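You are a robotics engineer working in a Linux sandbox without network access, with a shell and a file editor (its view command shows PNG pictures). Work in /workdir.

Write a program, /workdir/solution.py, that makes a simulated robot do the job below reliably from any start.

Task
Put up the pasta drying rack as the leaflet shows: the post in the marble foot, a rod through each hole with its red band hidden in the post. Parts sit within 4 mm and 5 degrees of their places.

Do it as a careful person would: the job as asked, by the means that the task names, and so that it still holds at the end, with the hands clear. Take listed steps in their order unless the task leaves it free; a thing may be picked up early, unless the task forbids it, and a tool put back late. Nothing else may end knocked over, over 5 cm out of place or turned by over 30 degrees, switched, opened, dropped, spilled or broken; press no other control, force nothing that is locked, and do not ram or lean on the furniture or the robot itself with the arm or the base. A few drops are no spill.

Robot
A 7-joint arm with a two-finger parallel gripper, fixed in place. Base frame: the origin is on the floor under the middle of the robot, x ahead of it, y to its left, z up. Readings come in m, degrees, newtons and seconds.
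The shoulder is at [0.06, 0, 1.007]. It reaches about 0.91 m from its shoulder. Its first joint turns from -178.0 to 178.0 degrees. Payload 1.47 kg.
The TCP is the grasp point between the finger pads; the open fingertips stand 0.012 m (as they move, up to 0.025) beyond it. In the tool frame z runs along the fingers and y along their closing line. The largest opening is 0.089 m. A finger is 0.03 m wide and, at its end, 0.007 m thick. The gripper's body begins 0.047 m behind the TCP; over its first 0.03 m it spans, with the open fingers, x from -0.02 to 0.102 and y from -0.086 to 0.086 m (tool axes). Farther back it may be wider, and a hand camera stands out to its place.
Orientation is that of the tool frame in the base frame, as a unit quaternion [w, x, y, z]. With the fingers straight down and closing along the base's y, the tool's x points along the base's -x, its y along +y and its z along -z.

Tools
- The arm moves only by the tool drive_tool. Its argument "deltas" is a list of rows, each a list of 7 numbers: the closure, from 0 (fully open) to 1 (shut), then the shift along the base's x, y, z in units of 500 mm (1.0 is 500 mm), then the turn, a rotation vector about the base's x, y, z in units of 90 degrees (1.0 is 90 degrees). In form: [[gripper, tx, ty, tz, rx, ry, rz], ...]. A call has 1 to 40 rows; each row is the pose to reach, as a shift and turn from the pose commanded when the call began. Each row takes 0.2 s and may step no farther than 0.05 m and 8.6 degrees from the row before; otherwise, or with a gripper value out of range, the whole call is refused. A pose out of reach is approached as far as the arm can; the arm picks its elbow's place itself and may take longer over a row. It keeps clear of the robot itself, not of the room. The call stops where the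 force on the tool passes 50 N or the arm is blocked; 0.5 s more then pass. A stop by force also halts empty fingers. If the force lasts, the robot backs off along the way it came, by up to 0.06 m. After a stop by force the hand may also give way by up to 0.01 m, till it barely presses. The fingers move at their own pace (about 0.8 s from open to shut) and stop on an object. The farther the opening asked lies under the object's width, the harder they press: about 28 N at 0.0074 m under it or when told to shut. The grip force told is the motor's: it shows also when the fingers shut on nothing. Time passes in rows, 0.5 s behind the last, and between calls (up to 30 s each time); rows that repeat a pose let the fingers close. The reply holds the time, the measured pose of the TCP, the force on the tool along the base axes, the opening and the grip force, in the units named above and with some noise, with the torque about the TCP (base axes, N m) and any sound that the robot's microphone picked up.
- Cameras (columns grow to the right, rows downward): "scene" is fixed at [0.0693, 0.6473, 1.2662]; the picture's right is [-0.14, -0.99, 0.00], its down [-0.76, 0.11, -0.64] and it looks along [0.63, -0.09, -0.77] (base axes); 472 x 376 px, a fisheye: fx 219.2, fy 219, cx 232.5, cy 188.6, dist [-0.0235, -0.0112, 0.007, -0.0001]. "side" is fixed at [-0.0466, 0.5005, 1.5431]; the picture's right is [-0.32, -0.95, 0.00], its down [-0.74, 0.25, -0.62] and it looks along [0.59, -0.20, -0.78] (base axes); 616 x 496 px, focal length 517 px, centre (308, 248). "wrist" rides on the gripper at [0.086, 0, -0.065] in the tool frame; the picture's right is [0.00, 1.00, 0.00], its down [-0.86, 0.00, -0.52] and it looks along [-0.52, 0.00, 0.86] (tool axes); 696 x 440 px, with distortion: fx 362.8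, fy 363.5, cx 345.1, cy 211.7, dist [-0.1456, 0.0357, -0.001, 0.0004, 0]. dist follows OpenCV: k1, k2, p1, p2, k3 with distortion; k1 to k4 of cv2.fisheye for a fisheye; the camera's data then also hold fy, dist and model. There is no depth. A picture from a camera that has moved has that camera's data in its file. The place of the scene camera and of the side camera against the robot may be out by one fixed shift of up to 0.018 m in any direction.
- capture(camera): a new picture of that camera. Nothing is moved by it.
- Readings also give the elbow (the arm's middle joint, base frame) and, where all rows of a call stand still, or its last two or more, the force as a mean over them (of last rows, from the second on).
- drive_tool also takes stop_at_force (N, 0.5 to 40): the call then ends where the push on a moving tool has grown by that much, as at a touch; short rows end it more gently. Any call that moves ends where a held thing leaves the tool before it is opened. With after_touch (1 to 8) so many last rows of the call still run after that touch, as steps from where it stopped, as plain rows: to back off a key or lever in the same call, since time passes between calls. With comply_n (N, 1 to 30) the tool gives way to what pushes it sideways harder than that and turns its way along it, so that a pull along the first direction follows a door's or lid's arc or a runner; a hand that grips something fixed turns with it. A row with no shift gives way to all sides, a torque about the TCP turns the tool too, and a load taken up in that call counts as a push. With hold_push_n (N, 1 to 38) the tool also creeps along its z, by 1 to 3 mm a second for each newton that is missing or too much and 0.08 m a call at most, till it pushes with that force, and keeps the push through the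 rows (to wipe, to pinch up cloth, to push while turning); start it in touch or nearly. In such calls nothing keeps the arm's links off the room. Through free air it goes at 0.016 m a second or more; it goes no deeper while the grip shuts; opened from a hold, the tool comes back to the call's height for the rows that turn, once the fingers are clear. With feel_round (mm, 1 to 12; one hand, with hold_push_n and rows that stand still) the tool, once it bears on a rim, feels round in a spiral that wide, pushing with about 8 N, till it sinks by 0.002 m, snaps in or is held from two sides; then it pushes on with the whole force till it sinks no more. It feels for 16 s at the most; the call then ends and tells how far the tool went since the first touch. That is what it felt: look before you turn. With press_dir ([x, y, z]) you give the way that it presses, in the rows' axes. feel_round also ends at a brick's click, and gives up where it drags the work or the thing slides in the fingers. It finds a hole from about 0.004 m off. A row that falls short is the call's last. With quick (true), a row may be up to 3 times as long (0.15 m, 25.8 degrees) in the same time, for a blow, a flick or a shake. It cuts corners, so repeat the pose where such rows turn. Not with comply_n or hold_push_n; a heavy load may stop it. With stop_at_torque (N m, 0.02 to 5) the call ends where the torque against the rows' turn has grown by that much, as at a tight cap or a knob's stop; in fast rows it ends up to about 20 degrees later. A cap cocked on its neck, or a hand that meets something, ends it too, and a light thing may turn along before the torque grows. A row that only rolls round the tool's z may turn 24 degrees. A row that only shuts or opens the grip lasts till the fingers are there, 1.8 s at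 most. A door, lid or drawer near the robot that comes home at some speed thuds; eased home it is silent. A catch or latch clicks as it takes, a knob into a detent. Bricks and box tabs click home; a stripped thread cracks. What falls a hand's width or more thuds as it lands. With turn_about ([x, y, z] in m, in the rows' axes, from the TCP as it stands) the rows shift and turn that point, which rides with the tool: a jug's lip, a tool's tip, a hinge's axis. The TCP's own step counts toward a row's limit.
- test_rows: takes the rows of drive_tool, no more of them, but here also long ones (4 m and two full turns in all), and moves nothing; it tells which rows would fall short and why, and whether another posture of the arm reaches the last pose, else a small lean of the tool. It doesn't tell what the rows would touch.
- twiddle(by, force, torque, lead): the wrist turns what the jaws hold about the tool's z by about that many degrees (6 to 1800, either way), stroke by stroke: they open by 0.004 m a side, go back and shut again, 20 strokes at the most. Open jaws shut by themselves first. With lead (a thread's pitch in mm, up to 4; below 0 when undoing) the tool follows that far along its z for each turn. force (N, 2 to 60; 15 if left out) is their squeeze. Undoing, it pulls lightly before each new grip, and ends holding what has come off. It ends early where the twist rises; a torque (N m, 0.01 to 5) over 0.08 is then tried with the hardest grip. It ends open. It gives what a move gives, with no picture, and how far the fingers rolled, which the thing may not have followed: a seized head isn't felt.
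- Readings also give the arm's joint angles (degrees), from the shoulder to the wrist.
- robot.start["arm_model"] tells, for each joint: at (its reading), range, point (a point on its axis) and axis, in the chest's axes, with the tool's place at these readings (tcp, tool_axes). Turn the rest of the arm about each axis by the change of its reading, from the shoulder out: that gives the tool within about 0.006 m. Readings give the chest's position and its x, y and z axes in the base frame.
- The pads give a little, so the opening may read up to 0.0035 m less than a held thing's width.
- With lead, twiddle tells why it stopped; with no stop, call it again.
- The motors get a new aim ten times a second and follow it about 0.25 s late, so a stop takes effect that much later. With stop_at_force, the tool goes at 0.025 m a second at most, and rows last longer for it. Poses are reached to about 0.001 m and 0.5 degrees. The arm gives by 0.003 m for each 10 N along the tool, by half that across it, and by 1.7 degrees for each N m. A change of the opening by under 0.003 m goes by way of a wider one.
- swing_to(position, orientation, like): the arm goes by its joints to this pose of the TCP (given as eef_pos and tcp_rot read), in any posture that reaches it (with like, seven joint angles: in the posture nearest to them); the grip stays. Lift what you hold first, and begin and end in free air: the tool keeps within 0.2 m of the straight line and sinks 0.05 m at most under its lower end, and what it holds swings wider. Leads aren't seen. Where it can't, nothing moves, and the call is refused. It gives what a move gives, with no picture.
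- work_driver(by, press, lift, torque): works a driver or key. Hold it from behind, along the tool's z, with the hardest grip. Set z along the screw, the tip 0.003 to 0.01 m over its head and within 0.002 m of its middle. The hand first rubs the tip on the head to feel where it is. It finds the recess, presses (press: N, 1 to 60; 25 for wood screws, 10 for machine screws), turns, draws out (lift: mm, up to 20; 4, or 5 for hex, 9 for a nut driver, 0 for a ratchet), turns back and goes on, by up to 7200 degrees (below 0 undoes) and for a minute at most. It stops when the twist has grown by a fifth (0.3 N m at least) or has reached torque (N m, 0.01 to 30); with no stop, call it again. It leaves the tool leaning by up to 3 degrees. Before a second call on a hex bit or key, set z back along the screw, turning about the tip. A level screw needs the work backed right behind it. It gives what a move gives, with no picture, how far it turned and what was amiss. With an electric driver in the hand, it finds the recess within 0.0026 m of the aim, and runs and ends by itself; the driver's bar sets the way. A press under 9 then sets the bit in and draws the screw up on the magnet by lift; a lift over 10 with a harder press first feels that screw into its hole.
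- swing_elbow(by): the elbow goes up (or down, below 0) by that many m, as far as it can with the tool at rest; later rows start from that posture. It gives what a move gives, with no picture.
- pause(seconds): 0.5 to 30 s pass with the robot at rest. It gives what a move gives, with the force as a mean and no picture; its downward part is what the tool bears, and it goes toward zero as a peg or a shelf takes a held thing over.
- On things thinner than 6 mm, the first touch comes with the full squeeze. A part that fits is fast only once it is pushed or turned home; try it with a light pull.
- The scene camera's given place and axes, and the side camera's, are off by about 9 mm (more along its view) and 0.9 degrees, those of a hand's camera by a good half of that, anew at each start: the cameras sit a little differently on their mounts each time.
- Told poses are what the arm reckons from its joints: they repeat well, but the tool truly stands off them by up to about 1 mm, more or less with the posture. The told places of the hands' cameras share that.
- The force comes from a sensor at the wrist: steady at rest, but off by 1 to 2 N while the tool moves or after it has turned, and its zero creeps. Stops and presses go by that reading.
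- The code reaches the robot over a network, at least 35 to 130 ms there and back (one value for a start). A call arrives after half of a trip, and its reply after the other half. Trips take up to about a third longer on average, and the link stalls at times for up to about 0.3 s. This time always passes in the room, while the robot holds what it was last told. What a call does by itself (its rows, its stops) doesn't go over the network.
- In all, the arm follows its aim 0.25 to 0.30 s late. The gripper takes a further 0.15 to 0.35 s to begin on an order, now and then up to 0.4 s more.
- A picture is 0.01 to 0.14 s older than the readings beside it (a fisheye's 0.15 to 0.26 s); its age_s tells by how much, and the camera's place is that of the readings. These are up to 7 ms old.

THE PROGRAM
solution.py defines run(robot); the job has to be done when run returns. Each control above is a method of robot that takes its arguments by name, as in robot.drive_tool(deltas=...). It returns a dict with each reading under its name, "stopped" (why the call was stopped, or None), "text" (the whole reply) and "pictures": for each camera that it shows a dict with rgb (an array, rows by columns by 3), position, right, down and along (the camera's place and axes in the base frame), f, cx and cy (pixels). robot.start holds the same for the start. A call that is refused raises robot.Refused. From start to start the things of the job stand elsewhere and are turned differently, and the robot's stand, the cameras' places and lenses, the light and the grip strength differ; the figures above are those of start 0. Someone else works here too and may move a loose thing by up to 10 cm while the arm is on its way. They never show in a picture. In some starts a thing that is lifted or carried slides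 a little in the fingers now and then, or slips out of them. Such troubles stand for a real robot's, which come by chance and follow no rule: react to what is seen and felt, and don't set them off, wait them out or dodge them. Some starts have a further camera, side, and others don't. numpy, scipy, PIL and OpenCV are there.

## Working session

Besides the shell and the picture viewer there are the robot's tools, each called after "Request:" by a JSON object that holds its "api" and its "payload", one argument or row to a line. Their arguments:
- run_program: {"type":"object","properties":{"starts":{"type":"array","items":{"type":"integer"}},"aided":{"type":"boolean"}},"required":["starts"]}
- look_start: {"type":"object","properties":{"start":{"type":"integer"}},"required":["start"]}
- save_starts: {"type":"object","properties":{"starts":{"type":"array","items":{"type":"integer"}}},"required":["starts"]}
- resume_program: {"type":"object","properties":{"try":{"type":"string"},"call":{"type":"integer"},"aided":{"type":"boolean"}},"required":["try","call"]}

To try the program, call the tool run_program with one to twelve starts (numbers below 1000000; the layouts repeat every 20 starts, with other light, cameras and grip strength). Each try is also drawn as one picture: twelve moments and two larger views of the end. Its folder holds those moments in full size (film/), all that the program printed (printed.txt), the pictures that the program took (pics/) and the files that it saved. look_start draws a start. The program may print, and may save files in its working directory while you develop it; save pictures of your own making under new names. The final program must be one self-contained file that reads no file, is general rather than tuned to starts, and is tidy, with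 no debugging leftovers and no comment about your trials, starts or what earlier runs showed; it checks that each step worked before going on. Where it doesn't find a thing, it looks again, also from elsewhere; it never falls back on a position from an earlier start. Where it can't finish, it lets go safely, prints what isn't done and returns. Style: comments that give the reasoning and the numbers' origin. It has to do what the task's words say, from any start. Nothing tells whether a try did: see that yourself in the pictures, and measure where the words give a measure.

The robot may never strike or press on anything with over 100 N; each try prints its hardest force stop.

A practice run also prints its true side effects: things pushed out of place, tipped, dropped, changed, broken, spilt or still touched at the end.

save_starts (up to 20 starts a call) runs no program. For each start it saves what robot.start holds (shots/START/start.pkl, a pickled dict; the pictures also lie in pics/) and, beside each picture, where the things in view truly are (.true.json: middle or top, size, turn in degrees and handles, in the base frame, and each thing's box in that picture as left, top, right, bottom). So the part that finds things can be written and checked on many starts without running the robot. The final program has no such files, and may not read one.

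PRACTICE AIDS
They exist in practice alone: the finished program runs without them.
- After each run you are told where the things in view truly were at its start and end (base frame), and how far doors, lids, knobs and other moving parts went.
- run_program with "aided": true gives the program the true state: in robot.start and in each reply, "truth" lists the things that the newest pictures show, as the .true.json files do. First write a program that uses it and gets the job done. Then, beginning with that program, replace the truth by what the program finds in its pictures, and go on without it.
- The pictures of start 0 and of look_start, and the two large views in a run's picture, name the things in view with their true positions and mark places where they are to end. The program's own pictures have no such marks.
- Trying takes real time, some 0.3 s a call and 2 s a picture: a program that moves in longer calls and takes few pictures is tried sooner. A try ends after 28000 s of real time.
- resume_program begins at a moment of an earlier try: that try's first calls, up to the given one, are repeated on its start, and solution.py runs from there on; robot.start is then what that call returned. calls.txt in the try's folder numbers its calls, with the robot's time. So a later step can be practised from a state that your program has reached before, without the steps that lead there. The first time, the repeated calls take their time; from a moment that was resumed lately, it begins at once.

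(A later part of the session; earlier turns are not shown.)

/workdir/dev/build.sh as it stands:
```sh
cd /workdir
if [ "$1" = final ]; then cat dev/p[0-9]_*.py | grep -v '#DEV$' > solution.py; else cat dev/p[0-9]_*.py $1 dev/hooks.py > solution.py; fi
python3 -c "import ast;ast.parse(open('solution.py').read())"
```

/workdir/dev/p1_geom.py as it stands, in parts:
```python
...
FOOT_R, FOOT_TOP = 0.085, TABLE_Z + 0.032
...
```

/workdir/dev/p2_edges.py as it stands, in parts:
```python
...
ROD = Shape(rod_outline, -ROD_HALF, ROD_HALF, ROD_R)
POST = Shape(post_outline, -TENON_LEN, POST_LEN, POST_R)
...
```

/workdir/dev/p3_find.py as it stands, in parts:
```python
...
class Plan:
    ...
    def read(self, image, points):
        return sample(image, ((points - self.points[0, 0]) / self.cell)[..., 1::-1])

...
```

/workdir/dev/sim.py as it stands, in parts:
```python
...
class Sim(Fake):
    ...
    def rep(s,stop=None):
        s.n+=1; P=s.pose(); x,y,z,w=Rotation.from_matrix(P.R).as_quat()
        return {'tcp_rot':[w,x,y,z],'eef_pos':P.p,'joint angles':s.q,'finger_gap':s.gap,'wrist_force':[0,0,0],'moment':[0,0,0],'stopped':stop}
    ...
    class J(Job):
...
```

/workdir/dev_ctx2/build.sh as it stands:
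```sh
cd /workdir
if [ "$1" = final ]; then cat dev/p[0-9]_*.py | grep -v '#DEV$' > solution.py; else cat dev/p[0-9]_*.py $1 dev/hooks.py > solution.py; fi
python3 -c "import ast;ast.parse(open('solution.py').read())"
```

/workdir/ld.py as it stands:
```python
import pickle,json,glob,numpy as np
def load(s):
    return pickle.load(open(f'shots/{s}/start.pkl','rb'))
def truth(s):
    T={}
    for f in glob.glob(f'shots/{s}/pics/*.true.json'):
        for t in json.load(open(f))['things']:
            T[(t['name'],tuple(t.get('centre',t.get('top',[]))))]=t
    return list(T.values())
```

```bash
cd /workdir; cat dev/p5*.py; cat dev/sim.py dev/hooks.py
```

```text
# ---------------------------------------------------------------- taking stock
DROOP = 2.0     # degrees that a rod hangs in its hole, by the play, when it sticks out


class Bench:
    """What is known of the things on the table, and the looking that finds it out."""

    def __init__(self, robot):
        self.room = Room()
        self.arm = Arm(robot, self.room)
        self.foot = self.post = None
        self.loose = []         # rods that lie about
        self.placed = {}        # rods in the post, by hole
        self.calibrated = False

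    @property
    def standing(self):
        return self.post is not None and self.post.shape is SHAFT

    @property
    def rack(self):
        return [self.post, *self.placed.values()] if self.standing else []

    def update_room(self):
        parts = [self.foot, self.post, *self.loose, *self.placed.values()]
        self.room.parts = [part for part in parts if part and part is not self.arm.load]

    def hole(self, k, side=0):
        """The pose of a rod that is home in hole k; side (0 or 180) turns it round."""
        return self.post.pose * lying(HOLE_Z[k] * Z, HOLE_TURN[k] + side)

    def offset(self, k):
        """How far the rod in hole k is from home, along the hole."""
        return self.hole(k).inv()(self.placed[k].pose.p)[2]

    def look_at(self, target, distance, tilt, headings=(-25, 25)):
        """A view that has the target over the fingers, or beside their load. headings
        count from the target's bearing; straight along it the last joint is at its end.
        They come in pairs, the best first. More tilt brings the hand nearer to the robot, where the reach calls for it."""
        arm = self.arm
        sight = turn(Y * -24) @ turn(X * (25 if arm.load else 0)) @ Z
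        options = {}
        for (rank, heading), more in product(enumerate(headings), (0, 15, 30)):
            R = hand_axes(arm.bearing(target) + heading, tilt + more)
            vantage = Pose(target - R @ (distance * sight + arm.mount.pose.p), R)
            options[heading, more] = (more / 30 + rank // 2 / 2, [vantage])
        if not arm.travel(options):
            raise OutOfReach("no clear way to a place to look from")
        return arm.look()

    def scan(self, spots):
        """Views from high above of those spots that the arm can look at."""
        for spot in spots:
            with suppress(OutOfReach):
                yield self.look_at(spot, 0.55, -8)

    def locate_foot(self):
        """Look for the foot where it was, then all round the robot's front."""
        under = self.arm.chain.shoulder * [1, 1, 0] + FOOT_TOP * Z
        spots = [under + reach * level(bearing)
                 for reach in (0.45, 0.6) for bearing in (15, -30, 60, -75, 105)]
        for view in self.scan([self.foot.pose.p, *spots] if self.foot else spots):
            foot = find_foot(view)
            if foot and (foot.shape is FOOT or self.standing):
                if self.calibrated:
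                    level_foot(foot)
                    fit([view], [foot], 6, self.rack)
                return foot
        raise Setback("the marble foot is not to be seen")

    def follow_rack(self, foot):
        """The rack has gone where its foot is; its holes and rods tell how it is turned."""
        shift = (foot.pose.p - self.post.pose.p) * [1, 1, 0]
        for part in self.rack:
            part.pose = part.pose.shifted(shift)
        self.foot = foot
        self.update_room()
        views = self.circle_rack()
        clear = [view.clear() for view in views]

        def turned(angle):
            about = Pose(foot.pose.p, turn(Z * angle)) * Pose(-foot.pose.p)
            return [Part(part.shape, about * part.pose) for part in self.rack]

        best = max(map(turned, range(-60, 61, 2)),
                   key=lambda rack: sum(nearness(views, clear, part, rack) for part in rack))
        for part, found in zip(self.rack, best):
            part.pose = found.pose
        self.measure_rack(views, HOLES)

    def view_rack(self, azimuth, turns):
        """A slanting view of the rack, heading for this azimuth plus one of the turns."""
        middle = self.post.pose(0.15 * Z)
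        return self.look_at(middle, 0.32, 20, np.add(turns, azimuth - self.arm.bearing(middle)))

    def circle_rack(self):
        """Two views across each other, so that no rod is seen end on in both."""
        first = self.view_rack(self.arm.bearing(self.post.pose.p), (-45, 45, -25, 25))
        return [first, self.view_rack(azimuth_of(first.camera.R[:, 2]), (-90, 90, -60, 60))]

    def measure_rack(self, views, holes):
        """Fit the standing post, and see if and where a rod sits in each of these holes."""
        post = self.post
        fit(views, [post.expect(post.pose, (1, 1, 1, 0.2, 0.2, 1))], 10, self.rack)
        trace("post", post.prior.inv() * post.pose, post.pose.p * 1000, post.seen, post.share)  #DEV
        if post.share < 0.6:
            raise Setback("the post doesn't stand where it should")
        for k in holes:
            home = self.hole(k)
            rod = self.placed.pop(k, None) or Part(ROD, home)
            guesses = [home * Pose(R=turn(Y * -DROOP * np.clip(e / 0.03, -1, 1))) * Pose(e * Z)
                       for e in np.arange(-0.14, 0.141, 0.005)]
            refit(views, rod, guesses, (1, 0.5, 5, 1, 0.5, 0.01), self.rack)
            if rod.share > 0.5: trace("   sits", k, home.inv()(rod.pose.p) * 1000, np.degrees(rod.pose.R[2, 2]), rod.seen, rod.share)  #DEV
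            if rod.seen > 30 and rod.share > 0.65:
                # Its axis has to pass through the hole's middle.
                rod.pose = rod.pose * Pose(rod.pose.inv()(home.p) * [1, 1, 0])
                self.placed[k] = rod
        trace_fit(views, self.rack)  #DEV
        self.update_room()

    def find_loose(self):
        """Look round the foot till all that isn't yet built in is found; gives the views."""
        centre, outward = self.foot.pose.p, self.arm.bearing(self.foot.pose.p)
        spots = [(0, 0), (-0.08, -0.28), (-0.08, 0.28), (-0.2, 0), (0.05, -0.4), (0.05, 0.4),
                 (-0.25, -0.4), (-0.25, 0.4)]
        post, rods, views = self.post if self.standing else None, [], []
        for view in self.scan(centre + turn(Z * outward) @ [*spot, 0] for spot in spots):
            views.append(view)
            self.room.leaflet = self.room.leaflet or find_leaflet(view, self.foot, outward)
            post = post or find_post(view)
            for rod in find_rods(view):
                # Rods lie 0.045 m apart on their rests; half of that tells them apart.
                if all(np.linalg.norm(rod.pose.p - known.pose.p) > 0.022 for known in rods):
                    rods.append(rod)
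            if post and len(rods) + len(self.placed) >= len(HOLES):
                break
        self.post, self.loose, self.room.floor = post, rods, TABLE_Z
        self.update_room()
        trace("survey", self.foot.pose, self.room.leaflet, len(self.loose), self.post and self.post.pose(0.117 * Z))  #DEV
        return views

    def calibrate(self, views):
        """The camera sits some 5 mm off its told place and the joints 0.2 degrees off
        their readings, but the holes leave under a millimetre. Both errors follow from
        asking that the foot and the rods lie at one place, seen from all sides."""
        level_foot(self.foot)
        for rod in self.loose:
            rod.expect(lying([*rod.pose.p[:2], REST_Z], azimuth_of(rod.pose.R[:, 2])),
                       (0.3, 20, 20, 5, 0.05, 0.01))
        parts = [self.foot, *self.loose]
        for count in range(1, len(views) + 1):
            fit(views[:count], parts, 10, calibrate=True)
        way_round = np.sign(self.arm.joints[6])     # so that the last joint unwinds
        for heading, tilt, distance in ((30, 15, 0.3), (90, 28, 0.28), (170, -22, 0.32),
                                        (-95, 28, 0.28), (-40, -20, 0.22)):
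            with suppress(OutOfReach):
                views.append(self.look_at(self.foot.pose.p, distance, tilt, [way_round * heading]))
                fit(views, parts, 14, calibrate=True)
        trace("mount", self.arm.mount.prior.inv() * self.arm.mount.pose, np.degrees(self.arm.zeros.off).round(2), self.foot.pose, [round(p.share, 2) for p in parts])  #DEV
        if self.foot.share < 0.88:
            raise Setback("the views of the foot don't agree")
        self.calibrated = True

    def take_stock(self):
        foot = self.locate_foot()
        if foot.shape is RIM:
            self.follow_rack(foot)
        else:
            self.foot = foot
            if self.standing:       # the socket is empty after all
                self.post, self.placed = None, {}
        self.update_room()
        if not self.arm.load:
            views = self.find_loose()
            if self.calibrated:     # two views tell the height of a rod that has fallen
                fit(views, self.loose, 6, self.rack)
            else:
                self.calibrate(views)


def level_foot(foot):
    """Expect the foot flat on the table."""
    foot.expect(Pose([*foot.pose.p[:2], FOOT_TOP], foot.pose.R), (20, 20, 0.3, 0.01, 0.01, 5))


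# kinematic dry run with perfect sight: sim.py [-v] starts
import lib
from lib import *
from ld import *
import time
G=lib.__dict__
V='-v' in sys.argv
stat={}
def tr(*a):
    if a[0]=='travel':
        stat[a[-1]]=stat.get(a[-1],0)+1; stat['max']=max(stat.get('max',0),float(a[2]))
    if V and a[0] in('travel','costs'): print(*a)
G['trace']=tr
rng=np.random.default_rng(1)
class Sim(Fake):
    def __init__(s,st):
        s.start=st; s.ch=Chain(st); s.q=np.array(st['joint angles'],float); s.gap=0.089; s.n=0; s.deg=0
        st.update(s.rep())
    def pose(s): p,R,_,_=s.ch.place(s.q[None]); return Pose(p[0],R[0])
    def rep(s,stop=None):
        s.n+=1; P=s.pose(); x,y,z,w=Rotation.from_matrix(P.R).as_quat()
        return {'tcp_rot':[w,x,y,z],'eef_pos':P.p,'joint angles':s.q,'finger_gap':s.gap,'wrist_force':[0,0,0],'moment':[0,0,0],'stopped':stop}
    def pause(s,seconds): return s.rep()
    def capture(s,camera): return s.start
    def swing_to(s,position,orientation,like): s.deg+=np.abs(s.q-like).max(); s.q=np.array(like); return s.rep()
    def drive_tool(s,deltas,stop_at_force=None):
        P=s.pose(); J=s.job
        assert 1<=len(deltas)<=40
        for r in np.array(deltas):
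            T=Pose(P.p+r[1:4]*.5,turn(r[4:]*90)@P.R); s.q=s.ch.solve(T,s.q[None],5)[0][0]
            pad=T(0.018*Z); w=max([2*p.shape.radius for p in s.things if p.distance(pad)<0.002],default=0)
            if not J.arm.load: s.gap=max(0.089*(1-r[0]),w)
            elif J.arm.load.shape is POST and stop_at_force==3 and (T*J.arm.held).p[2]<FOOT_TOP+0.022: return s.rep('x')
            elif J.arm.load.shape is ROD and stop_at_force and rng.random()<JAM: return s.rep('x')
        return s.rep()
JAM=0.02 if '-j' in sys.argv else 0
def fit(views,parts,*a,**k):
    for p in parts: p.seen=p.agree=100
G['fit']=fit; G['refit']=lambda v,p,*a: fit(v,[p])
def measure(self,views,holes):
    for k in holes:
        if k in self.placed:
            e=self.offset(k)
            if len(holes)==1 and rng.random()<0.25: e+=rng.choice([-0.003,0.003])
            self.placed[k].pose=self.hole(k)*Pose(e*Z)
    self.update_room()
Bench.measure_rack=measure
Bench.follow_rack=lambda self,foot: self.circle_rack()
for s in [int(a) for a in sys.argv[1:] if a[0]!='-']:
    st=load(s); T=truth(s); N=lambda n:[t for t in T if t['name']==n]
    pt=N('rack post')[0]; h=pt['yaw']+90
    c=np.array(pt['centre'])+turn(Z*h)@[0.053,0.355,0]
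    foot=Part(FOOT,Pose([*c[:2],FOOT_TOP],turn(Z*h)))
    post=Part(POST,lying(pt['centre'],h)*Pose(-0.117*Z,turn(Z*float(__import__('os').environ.get('ROLL',15)))))
    rods=[Part(ROD,lying(t['centre'],t['yaw']+90)) for t in N('drying rod')]
    R=Sim(st); R.things=[post,*rods]
    G['find_foot']=lambda v: foot; G['find_post']=lambda v: post
    G['find_rods']=lambda v,*a: [r for r in rods if r.pose.p[2]<0.8]
    G['find_leaflet']=lambda *a: Pose(np.r_[c[:2],TABLE_Z]+0.15*level(h),turn(Z*h))
    class J(Job):
        def __init__(self,r): super().__init__(r); R.job=self
    G['Job']=J; stat.clear(); t=time.time()
    print('== start',s,len(rods),'rods',end=' ')
    run(R)
    for r in R.job.loose: print('left',foot.pose.inv()(r.pose.p).round(3))
    print('   calls',R.n,'deg',int(R.deg),stat,'cpu %.0f'%(time.time()-t),flush=True)


# ---- development tracing
import pickle as _pk, time as _tm
_FITS, _ROB = [], [None]
def _fmt(x):
    if isinstance(x, Pose):
        return "<" + " ".join("%.1f" % v for v in x.p * 1000) + " | " + " ".join("%.2f" % v for v in turn_between(np.eye(3), x.R)) + ">"
    if isinstance(x, (np.ndarray, list, tuple)): return "[" + " ".join(_fmt(v) for v in x) + "]"
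    if isinstance(x, (float, np.floating)): return "%.4g" % round(float(x), 4)
    return str(x)
_print = print
def _log(*a):
    with open("trace.txt", "a") as f: _print(*a, file=f)
def print(*a): _print("#%d" % _ROB[0].n, *a); _log("#%d" % _ROB[0].n, "!!", *a)
def trace(*a): _log("#%d" % _ROB[0].n, *map(_fmt, a))
_vi = View.__init__
def _init(s, picture, *a):
    _vi(s, picture, *a); s.num = _ROB[0].pics; s.meta = {k: v for k, v in picture.items() if k != "rgb"}
View.__init__ = _init
def trace_fit(views, parts):
    pp = lambda p: (p.p, p.R)
    v = views[-1]
    _FITS.append(dict(call=_ROB[0].n, views=[(v.num, v.meta, (pp(v.stance.told), v.stance.points, v.stance.axes, v.jitter.off), v.gap) for v in views], mount=pp(v.mount.pose), mount0=pp(v.mount.prior), zeros=v.stance.zeros.off,
                      parts=[(p.shape.outline.__name__, pp(p.pose), pp(p.prior), p.slack, p.seen, p.share) for p in parts]))
class _Wrap:
    def __init__(s, r): s.r, s.start, s.Refused, s.n, s.pics, s.joints = r, r.start, r.Refused, 0, 0, r.start["joint angles"]
    def __getattr__(s, name):
        def call(**kw):
            s.n += 1
            try: out = getattr(s.r, name)(**kw)
            except s.Refused as e:
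                _log("#%d" % s.n, "REFUSED", name, str(e)[:40], np.int32(s.joints), np.int32(kw.get("like", []))); raise
            s.joints = out.get("joint angles", s.joints)
            if name == "capture" and kw["camera"] == "wrist": s.pics += 1
            if out.get("stopped"): _log("#%d" % s.n, "stopped:", out["stopped"].replace("the force on the tool changed by as much as was asked", "limit").split("; the commanded")[0][:150], out.get("wrist_force"))
            for k in out:
                if "sound" in k or "hear" in k: _log("#%d" % s.n, "SOUND", k, out[k])
            s.last = out
            if name != "capture": open("texts.txt", "a").write("#%d %s %s\n%s\n" % (s.n, name, {k: v for k, v in kw.items() if k != "deltas"}, out.get("text")))
            return out
        return call
_run = run
def run(robot):
    _ROB[0] = _Wrap(robot); del _FITS[:]; t = _tm.time(); c = _tm.process_time()
    try: _run(_ROB[0])
    finally:
        _pk.dump(_FITS, open("fits.pkl", "wb"))
        print("real %.0f cpu %.0f pics %d" % (_tm.time() - t, _tm.process_time() - c, _ROB[0].pics))
```

```bash
cd /workdir; cat dev/p6*.py
```

```text
# ---------------------------------------------------------------- the job
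HOVER = 0.06 * Z                # from a grasp up to where the arm may swing
BACK = Pose(-0.07 * Z)          # the same, along the fingers
POST_GAP, ROD_GAP = 0.050, 0.024    # openings that leave 6 to 7 mm on each side
AT_MOUTH = ROD_HALF + POST_R    # what a rod has still to go when its tip is at the hole
BEFORE = AT_MOUTH + 0.012
# Where along it and at what tilt a rod may be taken, with a cost. The first grip brings it
# home in one stroke with its tip in view. The others are for a cramped arm, a rod under
# the rack, or one flat on the table. All miss the rest's bars, 0.08 m from the middle.
ROD_GRIPS = {(-0.05, 20): 0, (0.03, 20): 0, (-0.11, 20): 1.2,
             (-0.05, 8): 1, (0.03, 8): 0.5, (-0.11, 8): 2.5}
HIDDEN = POST_R - BAND_HALF     # a rod may be this far from home before its band shows
LEAN = 3.0                      # degrees that the post gives in its socket to a light push


def grasp(part, along, tilt, roll=0, end=1):
    """Tool pose that holds a lying part at this point of its axis. The camera is toward
    the part's -z (with end -1, its +z); the fingers lean away from it by tilt, and aside
    by roll. Their tips go 0.006 m past the axis, but stay 0.0015 m over the table. Where
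    that leaves under 0.002 m, there is no grasp."""
    point, ahead = part.pose(end * along * Z), end * part.pose.R[:, 2]
    R = turn(roll * ahead) @ hand_axes(azimuth_of(ahead), tilt + np.degrees(np.arcsin(ahead[2])))
    corner = np.abs(R[2, :2]) @ [0.015, part.shape.radius + 0.013]
    past = min(0.006, (point[2] - corner - TABLE_Z - 0.0015) / -R[2, 2])
    if past < 0.002:
        return None
    return Pose(point + (past - tip_depth(2 * part.shape.radius)) * R[:, 2], R)


def rod_in_tool(rod, hold):
    """The pose that a rod has in this grasp, with z toward its tip and x to the hand."""
    held = hold.inv() * rod.pose
    ahead = held.R[:, 2] * -np.sign(held.R[0, 2])
    return Pose(held.p, np.column_stack([np.cross(ahead, Y), -Y, ahead]))


def zigzag(first, last, count):
    """Rows (to go, dip, up) from first to last that go 0.001 m up and down by turns.
    Each comes twice, to give the arm time to follow."""
    rows = np.column_stack([np.linspace(first, last, count), 0.001 * (-1) ** np.arange(count)])
    return np.repeat(rows, 2, axis=0)


class Job(Bench):
    def __init__(self, robot):
        super().__init__(robot)
        self.way_out = []       # poses by which the hand gets back to free air
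        self.origin = None      # where the part in the fingers lay

    # ------------------------------------------------------------ holding
    def take(self, part, gap=0):
        """Shut the fingers on the part. The pads give by up to 0.0035 m."""
        arm = self.arm
        arm.grip(gap)
        if not -0.004 < arm.gap - 2 * part.shape.radius < 0.002:
            raise Setback("the fingers missed the part")
        arm.load, arm.held = part, arm.pose.inv() * part.pose
        self.update_room()

    def pick_up(self, part, hold):
        arm = self.arm
        self.way_out, self.origin = [hold.shifted(HOVER)], part.pose
        arm.move(hold.shifted(0.6 * HOVER), hold, limit=6, step=0.005)
        self.take(part)
        arm.move(hold.shifted(HOVER), step=0.008)
        self.way_out = []

    def release(self):
        """Let go, and take the hand back along its fingers."""
        arm = self.arm
        gap = ROD_GAP if arm.load.shape is ROD else POST_GAP + 0.02
        arm.load, self.way_out = None, [arm.aim * BACK]
        arm.grip(gap)
        self.update_room()
        self.withdraw()

    def withdraw(self):
        """Back to free air. A load that is caught would drag the rack, so it is let go."""
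        way, self.way_out = self.way_out, []
        if way and not self.arm.slide(*way, limit=7, step=0.005) and self.arm.load:
            self.release()

    def put_back(self):
        """Lay the load down where it was taken from; failing that, on what is under it."""
        arm = self.arm
        hold = self.origin * arm.held.inv()
        if not arm.travel({"back": (0, [hold.shifted(1.5 * HOVER), hold])}):
            hold = arm.aim.shifted((hold.p[2] - arm.aim.p[2]) * Z)
        arm.slide(hold, limit=4, step=0.004)
        self.release()

    def check_load(self, view):
        """The pose that the load has in the fingers: it may have slid or swung round."""
        arm, part = self.arm, self.arm.load
        pads = Pose(0.018 * Z)
        slides = np.arange(-0.03, 0.031, 0.003) if part.shape is ROD else [0]
        guesses = [arm.pose * pads * Pose(R=turn(Y * angle)) * pads.inv() * arm.held * Pose(by * Z)
                   for angle in range(-21, 22, 3) for by in slides]
        refit([view], part, guesses, (2, 1, 3, 1, 3, 0.2))
        trace("held", arm.held.inv() * arm.pose.inv() * part.pose, part.seen, part.share, arm.gap)  #DEV
        if part.share < 0.55:
            self.withdraw()
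            self.put_back()
            raise Setback("the part sat askew in the fingers")
        return arm.pose.inv() * part.pose

    # ------------------------------------------------------------ the post
    def tenon_pose(self, held, side, lean, inset, depth):
        """Tool pose with the post leaning, so that one corner of its tenon is lowest. That
        corner is inset from the socket's own in both directions, and depth under the rim."""
        toward = np.array([np.sign(held.R[2, 0]), 1, 0])
        corner = toward * [*TENON, 0]
        R = turn(np.cross(Z, toward) * lean)
        post = Pose(corner - inset * toward - depth * Z - R @ (corner - TENON_LEN * Z), R)
        return self.foot.pose * Pose(R=turn(Z * side)) * post * held.inv()

    def post_ways(self, held):
        """The tenon fits either way round."""
        stages = (7, 0.004, -0.04), (7, 0.004, 0), (0, 0, TENON_LEN)
        return {side: (0, [self.tenon_pose(held, side, *stage) for stage in stages])
                for side in (0, 180)}

    def lift_post(self):
        """Take the post near its centre of mass, 0.12 m over the shoulder. The more the
        fingers lean toward the tenon, the less the hand has to turn up to stand it."""
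        arm = self.arm
        if not self.post:
            raise Setback("the post is not to be seen")
        middle = self.post.pose(0.11 * Z)
        heading = azimuth_of(self.post.pose.R[:, 2]) - arm.bearing(middle)
        view = self.look_at(middle, 0.3, 0, heading + np.array([-10, 10, -90, 90]))
        self.post = post = find_post(view)
        if not post:
            raise Setback("the post is no longer where it lay")
        self.update_room()
        trace("post", post.pose(0.117 * Z), post.share)  #DEV
        others = [part for part in self.room.parts if part is not post]
        options = {}
        for along, tilt in product((0.115, 0.09, 0.15), (-35, -25, -15, -5, 5)):
            hold = grasp(post, along, tilt)
            way = hold and [hold.shifted(HOVER), hold]
            if way and hand_room(way, POST_GAP, others) > 0:
                held = hold.inv() * post.pose
                cost = arm.least_cost(self.post_ways(held), laden_balls(POST, held))
                if cost < np.inf:
                    options[along, tilt] = (cost + 30 * abs(along - 0.115), way)
        arm.grip(POST_GAP)
        choice = arm.travel(options)
        if not choice:
            raise Setback("the post lies where the hand can't take it")
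        fit([arm.look()], [post.expect(post.pose, (0.7, 2, 2, 1, 0.5, 0.3))], 12)
        trace("post", post.prior.inv() * post.pose, post.seen, post.share)  #DEV
        hold = grasp(post, *choice)
        if post.share < 0.7 or not hold:
            raise Setback("the post is no longer where it lay")
        self.pick_up(post, hold)

    def plant_post(self):
        """Neither tenon nor socket is bevelled. So the tenon goes in corner first, which
        forgives 4 mm, is pushed into the socket's corner, and only then stood upright."""
        arm = self.arm
        side = arm.travel(self.post_ways(arm.held))
        if side is None:
            raise Setback("no clear way to the socket")
        arm.held = self.check_load(arm.look())
        tool = partial(self.tenon_pose, arm.held, side)

        def depth(lean, inset):
            return (tool(lean, inset, 0).p - arm.pose.p)[2]

        self.way_out = [tool(3, 0, -0.05)]
        arm.slide(tool(7, 0.004, -0.025), limit=4, step=0.004)
        if arm.slide(tool(7, 0.004, 0.015), limit=3, step=0.0015):
            raise Setback("the foot isn't under the post")
        touch = depth(7, 0.004)
        arm.slide(tool(7, -0.002, touch), limit=10, step=0.001)
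        arm.slide(tool(7, -0.002, touch + 0.003), limit=6, step=0.001)
        arm.slide(tool(3, -0.0015, touch + 0.003), tool(0, -0.001, touch + 0.003), limit=10)
        for inset in (0, 0.001, -0.001):
            arm.slide(tool(0, inset, depth(0, inset)), limit=10)
            arm.slide(tool(0, inset, touch + TENON_LEN + 0.005), limit=8, step=0.0015)
            trace("touch", touch, "sunk", depth(0, inset), arm.force)  #DEV
            # At the first touch the corner was in by up to 4 mm already.
            if -0.007 < depth(0, inset) - touch - TENON_LEN < 0.003:
                break
        else:
            raise Setback("the tenon didn't go into the socket")
        self.post = Part(SHAFT, self.foot.pose * Pose(R=turn(Z * side)))
        self.foot.shape = RIM
        self.release()
        self.measure_rack(self.circle_rack(), [])
        if abs(self.post.pose.p[2] - FOOT_TOP) > 0.003:
            raise Setback("the post isn't down on the foot")

    # ------------------------------------------------------------ the rods
    def rod_pose(self, held, k, side, to_go, dip=0, up=0, right=0):
        """Tool pose with the rod on the line of hole k, to_go short of home. With a dip
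        (degrees) it slopes down to the far mouth; with one under 0, to the near mouth."""
        mouth = np.sign(dip) * POST_R
        return (self.hole(k, side) * Pose([up, right, mouth], turn(Y * -dip))
                * Pose(-(mouth + to_go) * Z) * held.inv())

    def to_go(self, k, side):
        return -self.hole(k, side).inv()(self.arm.load.pose.p)[2]

    def stroke_end(self, held, k, side):
        """What the rod has still to go when the hand has come within 6 mm of the post."""
        return next(to_go for to_go in np.arange(0, 1, 0.005) if hand_room(
            [self.rod_pose(held, k, side, to_go)], ROD_GAP, [self.post]) > 0.006)

    def rod_ways(self, held, k, wide=1):
        """Ways into hole k from either side: a pose to look from, the tip before the hole,
        the stroke's end. The first is up and aside by as much as brings the post out from
        behind the fingers; best to the right, where no lower rod is."""
        sight = wide * np.linalg.norm(held(AT_MOUTH * Z) - self.arm.mount.pose.p)
        ways = {}
        for side in (0, 180):
            tool = partial(self.rod_pose, held, k, side)
            stroke = [tool(BEFORE), tool(self.stroke_end(held, k, side))]
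            for cost, right in ((0, 0.4), (0.4, -0.4)):
                ways[side, right] = (cost, [tool(BEFORE, 0, 0.22 * sight, right * sight), *stroke])
        return ways

    def grip_cost(self, k, along, tilt):
        """How ill a grip suits hole k: the strain, and 1 more if it takes a second stroke."""
        rod = Part(ROD, lying(REST_Z * Z, 0))
        held = rod_in_tool(rod, grasp(rod, along, tilt))
        return (self.arm.least_cost(self.rod_ways(held, k), laden_balls(ROD, held))
                + (self.stroke_end(held, k, 0) > 0))

    def lift_rod(self, k):
        """The rod nearest to the foot goes first, before the rack grows over it."""
        arm = self.arm
        costs = {grip: cost + self.grip_cost(k, *grip) for grip, cost in ROD_GRIPS.items()}
        trace("costs", list(costs.values()))  #DEV
        arm.grip(ROD_GAP)
        for rod in sorted(self.loose, key=lambda rod: rod.distance(self.foot.pose.p)):
            others = [part for part in self.room.parts if part is not rod]
            options = {}
            for grip, roll, end in product(costs, (0, -15, 15), (1, -1)):
                hold = grasp(rod, *grip, roll, end)
                if hold and costs[grip] < np.inf:
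                    way = [hold.shifted(HOVER), hold]
                    if (hand_room(way, ROD_GAP, self.rack) > 0.012
                            and hand_room(way, ROD_GAP, others) > 0):
                        options[(*grip, roll, end)] = (costs[grip] + abs(roll) / 40, way)
            choice = arm.travel(options)
            if choice:
                break
        else:
            raise Setback("no rod lies where the hand can take it")
        guesses = [rod.pose * Pose([up, aside, 0])
                   for up, aside in product((-0.008, 0, 0.008), (-0.005, 0, 0.005))]
        refit([arm.look()], rod, guesses, (0.7, 4, 4, 2, 0.5, 0.01), self.rack)
        trace("rod", rod.prior.inv() * rod.pose, rod.pose.p[2], rod.seen, rod.share)  #DEV
        hold = grasp(rod, *choice)
        if rod.share < 0.7 or not hold:
            raise Setback("the rod is no longer where it lay")
        rod.pose = hold * rod_in_tool(rod, hold)
        self.loose.remove(rod)
        self.pick_up(rod, hold)

    def push_rod(self, k, side, goal):
        """Slide the held rod along its hole, till it has that much to go; says whether it
        got there. 7 N at the top hole would tip the foot, so the push stops at 4 N.

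        The least rubbing drags the loose post into a lean, and a level rod then wedges in
        the slanting hole. So the rod dips as the hole would. Wagging it through the hole's
        1.2 mm of play first lets the tip slip in, and at the end lets the post fall back."""
        arm, tool = self.arm, partial(self.rod_pose, self.arm.held, k, side)
        start, entry = self.to_go(k, side), []
        if start > AT_MOUTH > goal:
            start = AT_MOUTH - 0.012
            entry = zigzag((AT_MOUTH, 0), (start, 0), 7)
        dip = np.clip(np.degrees((start - goal) / HOLE_Z[k]), -LEAN, LEAN)
        give = HOLE_Z[k] * np.radians(dip)
        stroke = [*entry, (start, 0), (start - give, dip), (goal, dip)]
        arrived = arm.slide(*starmap(tool, stroke), limit=4, step=0.003)
        trace("pushed" if arrived else "JAM", k, self.hole(k, side).inv() * arm.load.pose, (arm.force @ self.hole(k, side).R).round(1))  #DEV
        if not arrived:
            goal = self.to_go(k, side) + give
        arm.slide(tool(goal, dip), *starmap(tool, zigzag((goal, dip), (goal, 0), 5)), tool(goal),
                  step=0.003)
        return arrived

    def line_up(self, k, wide):
        """Bring the tip before the hole; gives the side. Rod and post are measured in one
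        picture, so most errors of the arm cancel."""
        arm, post = self.arm, self.post
        choice = arm.travel(self.rod_ways(arm.held, k, wide))
        if not choice:
            raise Setback("no clear way to the hole")
        side, view = choice[0], arm.look()
        arm.held = self.check_load(view)
        fit([view], [post.expect(post.pose, (1, 1, 0.5, 0.2, 0.2, 0.5))], 10,
            [arm.load, *self.rack])
        trace("post", post.prior.inv() * post.pose, post.seen, post.share)  #DEV
        trace_fit([view], [post, arm.load])  #DEV
        if post.share < 0.6:
            raise Setback("the post doesn't stand where it should")
        self.way_out = [arm.aim]
        arm.move(self.rod_pose(arm.held, k, side, BEFORE), step=0.012)
        # With the post behind it the rod is seen less well: this look is only for a slide.
        held = self.check_load(arm.look())
        if np.linalg.norm((arm.held.inv() * held)(ROD_HALF * Z)) > 0.002:
            arm.held = held
        self.way_out = []
        return side

    def thread_rod(self, k):
        """A rod that binds 0.025 m deep or more hangs there safely, and can be taken afresh.
        One that is caught earlier is drawn back and looked at from another place."""
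        arm = self.arm
        for wide in (1, 1.3, 1.15):
            side = self.line_up(k, wide)
            arm.move(self.rod_pose(arm.held, k, side, AT_MOUTH + 0.006))
            self.push_rod(k, side, self.stroke_end(arm.held, k, side))
            if self.to_go(k, side) < AT_MOUTH - 0.025 or not self.push_rod(k, side, BEFORE):
                self.placed[k] = arm.load
                self.release()
                return
            arm.move(self.rod_pose(arm.held, k, side, BEFORE + 0.01, up=0.03))
        raise Setback("the rod doesn't find its hole")

    def shift_rod(self, k):
        """Take the rod in hole k again and bring it home, or as near as the grip allows.
        A light grip, 3 mm under its width, lets it settle. Where higher rods are in the
        way, the hand comes flat at its end."""
        arm, rod = self.arm, self.placed[k]
        others = [part for part in self.room.parts if part is not rod]
        grips = [(along, 20) for along in (0.03, -0.01, -0.055, -0.08, -0.105)]
        options = {}
        for side, grip in product((0, 180), grips + [(-0.115, 50), (-0.115, 75)]):
            home = self.hole(k, side)
            hold = grasp(rod, *grip, end=np.sign(rod.pose.R[:, 2] @ home.R[:, 2]))
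            held = rod_in_tool(rod, hold)
            end = self.stroke_end(held, k, side)
            way = [hold * BACK, hold, self.rod_pose(held, k, side, end)]
            room = hand_room([*way, way[-1] * BACK], ROD_GAP, others)
            if room > 0.002 and (end == 0 or end + 0.02 < -home.inv()(rod.pose.p)[2]):
                options[side, grip, end] = (0.003 / room + (end > 0) + 10 * end, way)
        arm.grip(ROD_GAP)
        choice = arm.travel(options)
        if not choice:
            raise Setback("the hand can't get at a rod that isn't home")
        (side, _, end), (outside, hold, _) = choice, options[choice][1]
        rod.pose, self.way_out = hold * rod_in_tool(rod, hold), [outside]
        arm.move(hold, limit=4, step=0.004)
        self.take(rod, 2 * ROD_R - 0.003)
        self.push_rod(k, side, end)
        self.release()

    def centre_rod(self, k, within):
        """Look at the rod from the side, and shift it till it is that near to home."""
        for allowed in np.linspace(within, HIDDEN, 5):
            view = self.view_rack(azimuth_of(self.hole(k).R[:, 1]), (-15, 165, 20, 200))
            self.measure_rack([view], [k])
            if k not in self.placed:
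                raise Setback("the rod isn't in its hole")
            if abs(self.offset(k)) < allowed:
                return
            self.shift_rod(k)
        raise Setback("a rod doesn't stay in the middle")

    # ------------------------------------------------------------ the whole
    def recover(self):
        """After a setback: open fingers that hold nothing, and get back to free air."""
        arm = self.arm
        with suppress(Setback):
            arm.rest()
        if not arm.load and arm.opening < ROD_GAP:
            arm.grip(max(arm.gap + 0.012, ROD_GAP))
            self.way_out = self.way_out or [arm.aim.shifted(HOVER / 2)]
        self.withdraw()

    def work(self):
        """Do what is left to do, in the leaflet's order: the post, then the rods from the
        lowest up."""
        arm = self.arm
        self.take_stock()
        if not self.standing:
            if not arm.load:
                self.lift_post()
            self.plant_post()
        for k in HOLES:
            if k not in self.placed:
                if not arm.load:
                    self.lift_rod(k)
                self.thread_rod(k)
                self.centre_rod(k, HIDDEN - 0.0008)     # less what the look may be off
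                arm.whim = 0
            elif abs(self.offset(k)) > HIDDEN and not arm.load:
                self.centre_rod(k, HIDDEN)
        self.measure_rack(self.circle_rack(), HOLES)
        for k in [k for k in self.placed if abs(self.offset(k)) > HIDDEN]:
            self.centre_rod(k, HIDDEN)
        if self.undone():
            raise Setback("the last look found a fault")

    def undone(self):
        faults = [] if self.standing else ["the post isn't in the foot"]
        for k in HOLES:
            if k not in self.placed:
                faults.append(f"hole {k + 1} has no rod")
            elif abs(self.offset(k)) > HIDDEN:
                faults.append(f"rod {k + 1} is {1000 * abs(self.offset(k)):.0f} mm off its middle")
        return faults


def run(robot):
    """Work on after each setback, till six in a row have brought nothing."""
    job = Job(robot)
    fewest, in_a_row = np.inf, 0
    while in_a_row < 6:
        try:
            job.recover()
            if in_a_row > 1 and job.arm.load:
                job.put_back()      # to take it another way
            job.work()
            print("The rack is up.")
            return
        except Setback as setback:
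            print(f"Setback: {setback}.")
        left = len(job.undone())
        fewest, in_a_row = min(fewest, left), 1 if left < fewest else in_a_row + 1
        job.arm.whim = in_a_row - 1
    with suppress(Setback):
        job.recover()
        if job.arm.load:
            job.put_back()
    print("Not done: " + "; ".join(job.undone() or ["the last check"]) + ".")
```

```bash
cd /workdir; grep -h "touch" runs/00[5-9]*/trace.txt runs/00[5-9]*/printed.txt | grep sunk
python3 - <<'E'
s=open('dev/sim.py').read()
s=s.replace("""            elif J.arm.load.shape is ROD and stop""","""            elif J.arm.load.shape is POST and stop_at_force==8 and (T*J.arm.held).p[2]<FOOT_TOP: return s.rep('x')
            elif J.arm.load.shape is ROD and stop""")
open('dev/sim.py','w').write(s)
E
(python3 dev/sim.py 0 9 18 13 1 > /tmp/a.txt 2>&1 &  python3 dev/sim.py 12 15 16 6 14 > /tmp/b.txt 2>&1; wait); cat /tmp/a.txt /tmp/b.txt | grep -v ^left | uniq
```

```text
#43 touch 0.0041 sunk 0.0249 [-0.3 0 0.4]
#49 touch 0.003 sunk 0.0239 [-0.3 -0.3 0.4]
#46 touch 0.0016 sunk 0.0238 [0.1 -0.8 0.3]
#65 touch 0.0014 sunk 0.0234 [-0.3 0.5 0.1]
#49 touch 0.0017 sunk 0.024 [0.7 -1.6 -0.1]
#45 touch 0.0046 sunk 0.0244 [0.7 -0.3 -0.3]
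#45 touch 0.0033 sunk 0.0233 [-0.2 0.2 0.5]
== start 0 8 rods The rack is up.
   calls 292 deg 8637 {1: 34, 'max': 2.8, 2: 18, 3: 2} cpu 51
== start 9 8 rods The rack is up.
   calls 224 deg 5584 {1: 22, 'max': 2.8, 2: 15, 3: 3} cpu 43
== start 18 8 rods The rack is up.
   calls 227 deg 5850 {1: 21, 'max': 4.48, 2: 18, 3: 1} cpu 44
== start 13 8 rods The rack is up.
   calls 240 deg 5200 {1: 28, 'max': 1.83, 2: 14, 3: 2} cpu 47
== start 1 8 rods The rack is up.
   calls 231 deg 3478 {1: 30, 'max': 1.21, 2: 14} cpu 66
== start 12 8 rods Setback: a rod doesn't stay in the middle.
The rack is up.
   calls 283 deg 4552 {1: 42, 'max': 1.22, 2: 14, 3: 1} cpu 62
== start 15 8 rods The rack is up.
   calls 241 deg 3757 {1: 29, 'max': 1.38, 2: 17} cpu 70
== start 16 8 rods The rack is up.
   calls 238 deg 3438 {1: 31, 'max': 1.21, 2: 15} cpu 54
== start 6 8 rods The rack is up.
   calls 269 deg 8074 {1: 32, 'max': 1.76, 2: 17, 3: 1} cpu 45
== start 14 8 rods The rack is up.
   calls 291 deg 8415 {1: 35, 'max': 4.96, 2: 18, 3: 1} cpu 50
```

```bash
cd /workdir; sh dev/build.sh
```

```text
(no output)
```

Request:
{"api": "run_program", "payload": {
  "starts": [20,21,22,27,29,32]
}}

```text
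start 20: the program ran to its end; ended at 833 s after 397 calls; force stops 0; side effects: none; picture: runs/011_start20/film.png
truly, at the start (base frame, m): rack post middle [0.748, 0.118, 0.758], turned -45.0 degrees; drying rod middle [0.331, 0.612, 0.758], turned -58.0 degrees; drying rod middle [0.355, 0.573, 0.758], turned -58.0 degrees; drying rod middle [0.379, 0.535, 0.758], turned -58.0 degrees; drying rod middle [0.403, 0.497, 0.758], turned -58.0 degrees; drying rod middle [0.673, 0.321, 0.758], turned -44.0 degrees; drying rod middle [0.706, 0.29, 0.758], turned -44.0 degrees; drying rod middle [0.739, 0.259, 0.758], turned -44.0 degrees; drying rod middle [0.771, 0.228, 0.758], turned -44.0 degrees
truly, at the end (base frame, m): rack post middle [0.534, 0.407, 0.889], turned -45.0 degrees; drying rod middle [0.533, 0.405, 0.99], turned 0.0 degrees; drying rod middle [0.534, 0.407, 0.952], turned -45.0 degrees; drying rod middle [0.535, 0.407, 0.914], turned -90.0 degrees; drying rod middle [0.535, 0.406, 0.876], turned -134.0 degrees; drying rod middle [0.535, 0.407, 0.895], turned -112.0 degrees; drying rod middle [0.535, 0.407, 0.933], turned -67.0 degrees; drying rod middle [0.535, 0.407, 0.971], turned -22.0 degrees; drying rod middle [0.535, 0.406, 1.009], turned 22.0 degrees; marble foot middle [0.534, 0.407, 0.756], turned -45.0 degrees; rod rest middle [0.368, 0.553, 0.748], turned -58.0 degrees
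#51 Setback: the tenon didn't go into the socket.
#82 Setback: the tenon didn't go into the socket.
#397 The rack is up.
#397 real 1054 cpu 67 pics 60

start 21: the program ran to its end; ended at 696 s after 318 calls; force stops 0; side effects: none; picture: runs/011_start21/film.png
truly, at the start (base frame, m): rack post middle [0.412, -0.345, 0.758], turned -90.0 degrees; drying rod middle [0.383, 0.331, 0.758], turned -69.0 degrees; drying rod middle [0.4, 0.289, 0.758], turned -69.0 degrees; drying rod middle [0.416, 0.247, 0.758], turned -69.0 degrees; drying rod middle [0.433, 0.205, 0.758], turned -69.0 degrees; drying rod middle [0.459, -0.133, 0.758], turned -84.0 degrees; drying rod middle [0.464, -0.178, 0.758], turned -84.0 degrees; drying rod middle [0.468, -0.223, 0.758], turned -84.0 degrees; drying rod middle [0.473, -0.268, 0.758], turned -84.0 degrees; rod rest middle [0.408, 0.267, 0.748], turned -69.0 degrees; marble foot middle [0.465, 0.01, 0.756], turned -90.0 degrees
truly, at the end (base frame, m): rack post middle [0.465, 0.01, 0.889], turned 90.0 degrees; drying rod middle [0.465, 0.008, 1.009], turned -23.0 degrees; drying rod middle [0.465, 0.01, 0.99], turned 135.0 degrees; drying rod middle [0.464, 0.01, 0.952], turned -90.0 degrees; drying rod middle [0.466, 0.01, 0.914], turned 45.0 degrees; drying rod middle [0.465, 0.008, 0.876], turned 0.0 degrees; drying rod middle [0.466, 0.009, 0.895], turned 22.0 degrees; drying rod middle [0.465, 0.01, 0.933], turned 67.0 degrees; drying rod middle [0.466, 0.011, 0.971], turned 112.0 degrees; leaflet middle [0.737, 0.058, 0.873], turned -95.0 degrees; marble foot middle [0.465, 0.01, 0.756], turned -90.0 degrees; rod rest middle [0.408, 0.267, 0.748], turned -69.0 degrees
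#318 The rack is up.
#318 real 944 cpu 83 pics 53

start 22: the program ran to its end; ended at 788 s after 371 calls; force stops 0; side effects: none; picture: runs/011_start22/film.png
truly, at the start (base frame, m): rack post middle [0.462, -0.345, 0.758], turned -90.0 degrees; drying rod middle [0.48, 0.304, 0.758], turned -115.0 degrees; drying rod middle [0.461, 0.263, 0.758], turned -115.0 degrees; drying rod middle [0.441, 0.222, 0.758], turned -115.0 degrees; drying rod middle [0.422, 0.181, 0.758], turned -115.0 degrees; drying rod middle [0.401, -0.139, 0.758], turned -81.0 degrees; drying rod middle [0.408, -0.183, 0.758], turned -81.0 degrees; drying rod middle [0.415, -0.227, 0.758], turned -81.0 degrees; drying rod middle [0.422, -0.272, 0.758], turned -81.0 degrees; marble foot middle [0.515, 0.01, 0.756], turned -90.0 degrees; rod rest middle [0.451, 0.241, 0.748], turned -115.0 degrees; rod rest middle [0.412, -0.206, 0.748], turned -81.0 degrees
truly, at the end (base frame, m): rack post middle [0.515, 0.01, 0.889], turned 90.0 degrees; drying rod middle [0.516, 0.011, 0.99], turned -45.0 degrees; drying rod middle [0.515, 0.009, 0.952], turned 90.0 degrees; drying rod middle [0.515, 0.009, 0.914], turned -134.0 degrees; drying rod middle [0.514, 0.008, 0.876], turned 1.0 degrees; drying rod middle [0.516, 0.008, 0.895], turned -157.0 degrees; drying rod middle [0.516, 0.009, 0.933], turned -111.0 degrees; drying rod middle [0.514, 0.01, 0.971], turned 112.0 degrees; drying rod middle [0.514, 0.009, 1.009], turned -23.0 degrees; marble foot middle [0.515, 0.01, 0.756], turned -90.0 degrees; rod rest middle [0.451, 0.241, 0.748], turned -115.0 degrees; rod rest middle [0.412, -0.206, 0.748], turned -81.0 degrees
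#296 Setback: a rod doesn't stay in the middle.
#371 The rack is up.
#371 real 1009 cpu 91 pics 60

start 27: the program ran to its end; ended at 713 s after 324 calls; force stops 0; side effects: none; picture: runs/011_start27/film.png
truly, at the start (base frame, m): rack post middle [0.462, -0.545, 0.758], turned -90.0 degrees; drying rod middle [0.494, 0.134, 0.758], turned -61.0 degrees; drying rod middle [0.516, 0.095, 0.758], turned -61.0 degrees; drying rod middle [0.538, 0.056, 0.758], turned -61.0 degrees; drying rod middle [0.56, 0.017, 0.758], turned -61.0 degrees; drying rod middle [0.493, -0.348, 0.758], turned -88.0 degrees; drying rod middle [0.495, -0.393, 0.758], turned -88.0 degrees; drying rod middle [0.497, -0.438, 0.758], turned -88.0 degrees; drying rod middle [0.499, -0.483, 0.758], turned -88.0 degrees; rod rest middle [0.527, 0.075, 0.748], turned -61.0 degrees; marble foot middle [0.515, -0.19, 0.756], turned -90.0 degrees
truly, at the end (base frame, m): rack post middle [0.515, -0.19, 0.889], turned -90.0 degrees; drying rod middle [0.515, -0.191, 1.009], turned -23.0 degrees; drying rod middle [0.514, -0.19, 0.971], turned 112.0 degrees; drying rod middle [0.515, -0.191, 0.933], turned 68.0 degrees; drying rod middle [0.515, -0.19, 0.895], turned 22.0 degrees; drying rod middle [0.515, -0.19, 0.876], turned 180.0 degrees; drying rod middle [0.516, -0.19, 0.914], turned -135.0 degrees; drying rod middle [0.516, -0.19, 0.952], turned -90.0 degrees; drying rod middle [0.516, -0.19, 0.99], turned -45.0 degrees; marble foot middle [0.515, -0.19, 0.756], turned -90.0 degrees; rod rest middle [0.496, -0.416, 0.748], turned -88.0 degrees
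#324 The rack is up.
#324 real 914 cpu 80 pics 53

start 29: the program ran to its end; ended at 882 s after 417 calls; force stops 0; side effects: none; picture: runs/011_start29/film.png
truly, at the start (base frame, m): rack post middle [0.748, 0.118, 0.758], turned -45.0 degrees; drying rod middle [0.267, 0.569, 0.758], turned -44.0 degrees; drying rod middle [0.299, 0.538, 0.758], turned -44.0 degrees; drying rod middle [0.331, 0.507, 0.758], turned -44.0 degrees; drying rod middle [0.364, 0.475, 0.758], turned -44.0 degrees; drying rod middle [0.619, 0.312, 0.758], turned -44.0 degrees; drying rod middle [0.652, 0.281, 0.758], turned -44.0 degrees; drying rod middle [0.684, 0.25, 0.758], turned -44.0 degrees; drying rod middle [0.717, 0.218, 0.758], turned -44.0 degrees; rod rest middle [0.316, 0.521, 0.748], turned -44.0 degrees; marble foot middle [0.534, 0.407, 0.756], turned -45.0 degrees; rod rest middle [0.669, 0.264, 0.748], turned -44.0 degrees
truly, at the end (base frame, m): rack post middle [0.534, 0.407, 0.889], turned -45.0 degrees; drying rod middle [0.534, 0.406, 1.009], turned 23.0 degrees; drying rod middle [0.534, 0.406, 0.971], turned -22.0 degrees; drying rod middle [0.534, 0.406, 0.933], turned -67.0 degrees; drying rod middle [0.535, 0.407, 0.895], turned -112.0 degrees; drying rod middle [0.535, 0.406, 0.876], turned -134.0 degrees; drying rod middle [0.534, 0.406, 0.914], turned -90.0 degrees; drying rod middle [0.534, 0.406, 0.952], turned -45.0 degrees; drying rod middle [0.533, 0.407, 0.99], turned 0.0 degrees; marble foot middle [0.534, 0.407, 0.756], turned -45.0 degrees; rod rest middle [0.669, 0.264, 0.748], turned -44.0 degrees; leaflet middle [0.746, 0.564, 0.873], turned -41.0 degrees
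#282 Setback: the part has left the fingers.
#317 Setback: no rod lies where the hand can take it.
#355 Setback: the marble foot is not to be seen.
#417 The rack is up.
#417 real 1127 cpu 80 pics 80

start 32: the program ran to its end; ended at 627 s after 295 calls; force stops 0; side effects: none; picture: runs/011_start32/film.png
truly, at the start (base frame, m): rack post middle [0.412, -0.395, 0.758], turned -90.0 degrees; drying rod middle [0.437, 0.244, 0.758], turned -99.0 degrees; drying rod middle [0.43, 0.2, 0.758], turned -99.0 degrees; drying rod middle [0.422, 0.155, 0.758], turned -99.0 degrees; drying rod middle [0.415, 0.111, 0.758], turned -99.0 degrees; drying rod middle [0.401, -0.182, 0.758], turned -86.0 degrees; drying rod middle [0.404, -0.227, 0.758], turned -86.0 degrees; drying rod middle [0.407, -0.272, 0.758], turned -86.0 degrees; drying rod middle [0.41, -0.317, 0.758], turned -86.0 degrees; rod rest middle [0.406, -0.251, 0.748], turned -86.0 degrees; marble foot middle [0.465, -0.04, 0.756], turned -90.0 degrees; leaflet middle [0.755, -0.03, 0.873], turned -88.0 degrees
truly, at the end (base frame, m): rack post middle [0.465, -0.04, 0.889], turned 90.0 degrees; drying rod middle [0.465, -0.041, 1.009], turned -22.0 degrees; drying rod middle [0.465, -0.04, 0.971], turned 113.0 degrees; drying rod middle [0.466, -0.04, 0.933], turned -112.0 degrees; drying rod middle [0.465, -0.041, 0.895], turned -158.0 degrees; drying rod middle [0.465, -0.041, 0.876], turned 0.0 degrees; drying rod middle [0.465, -0.04, 0.914], turned 46.0 degrees; drying rod middle [0.465, -0.04, 0.952], turned -90.0 degrees; drying rod middle [0.465, -0.04, 0.99], turned -45.0 degrees; leaflet middle [0.755, -0.03, 0.873], turned -88.0 degrees; marble foot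 middle [0.465, -0.04, 0.756], turned -90.0 degrees; rod rest middle [0.426, 0.176, 0.748], turned -99.0 degrees
#295 The rack is up.
#295 real 876 cpu 69 pics 51
```

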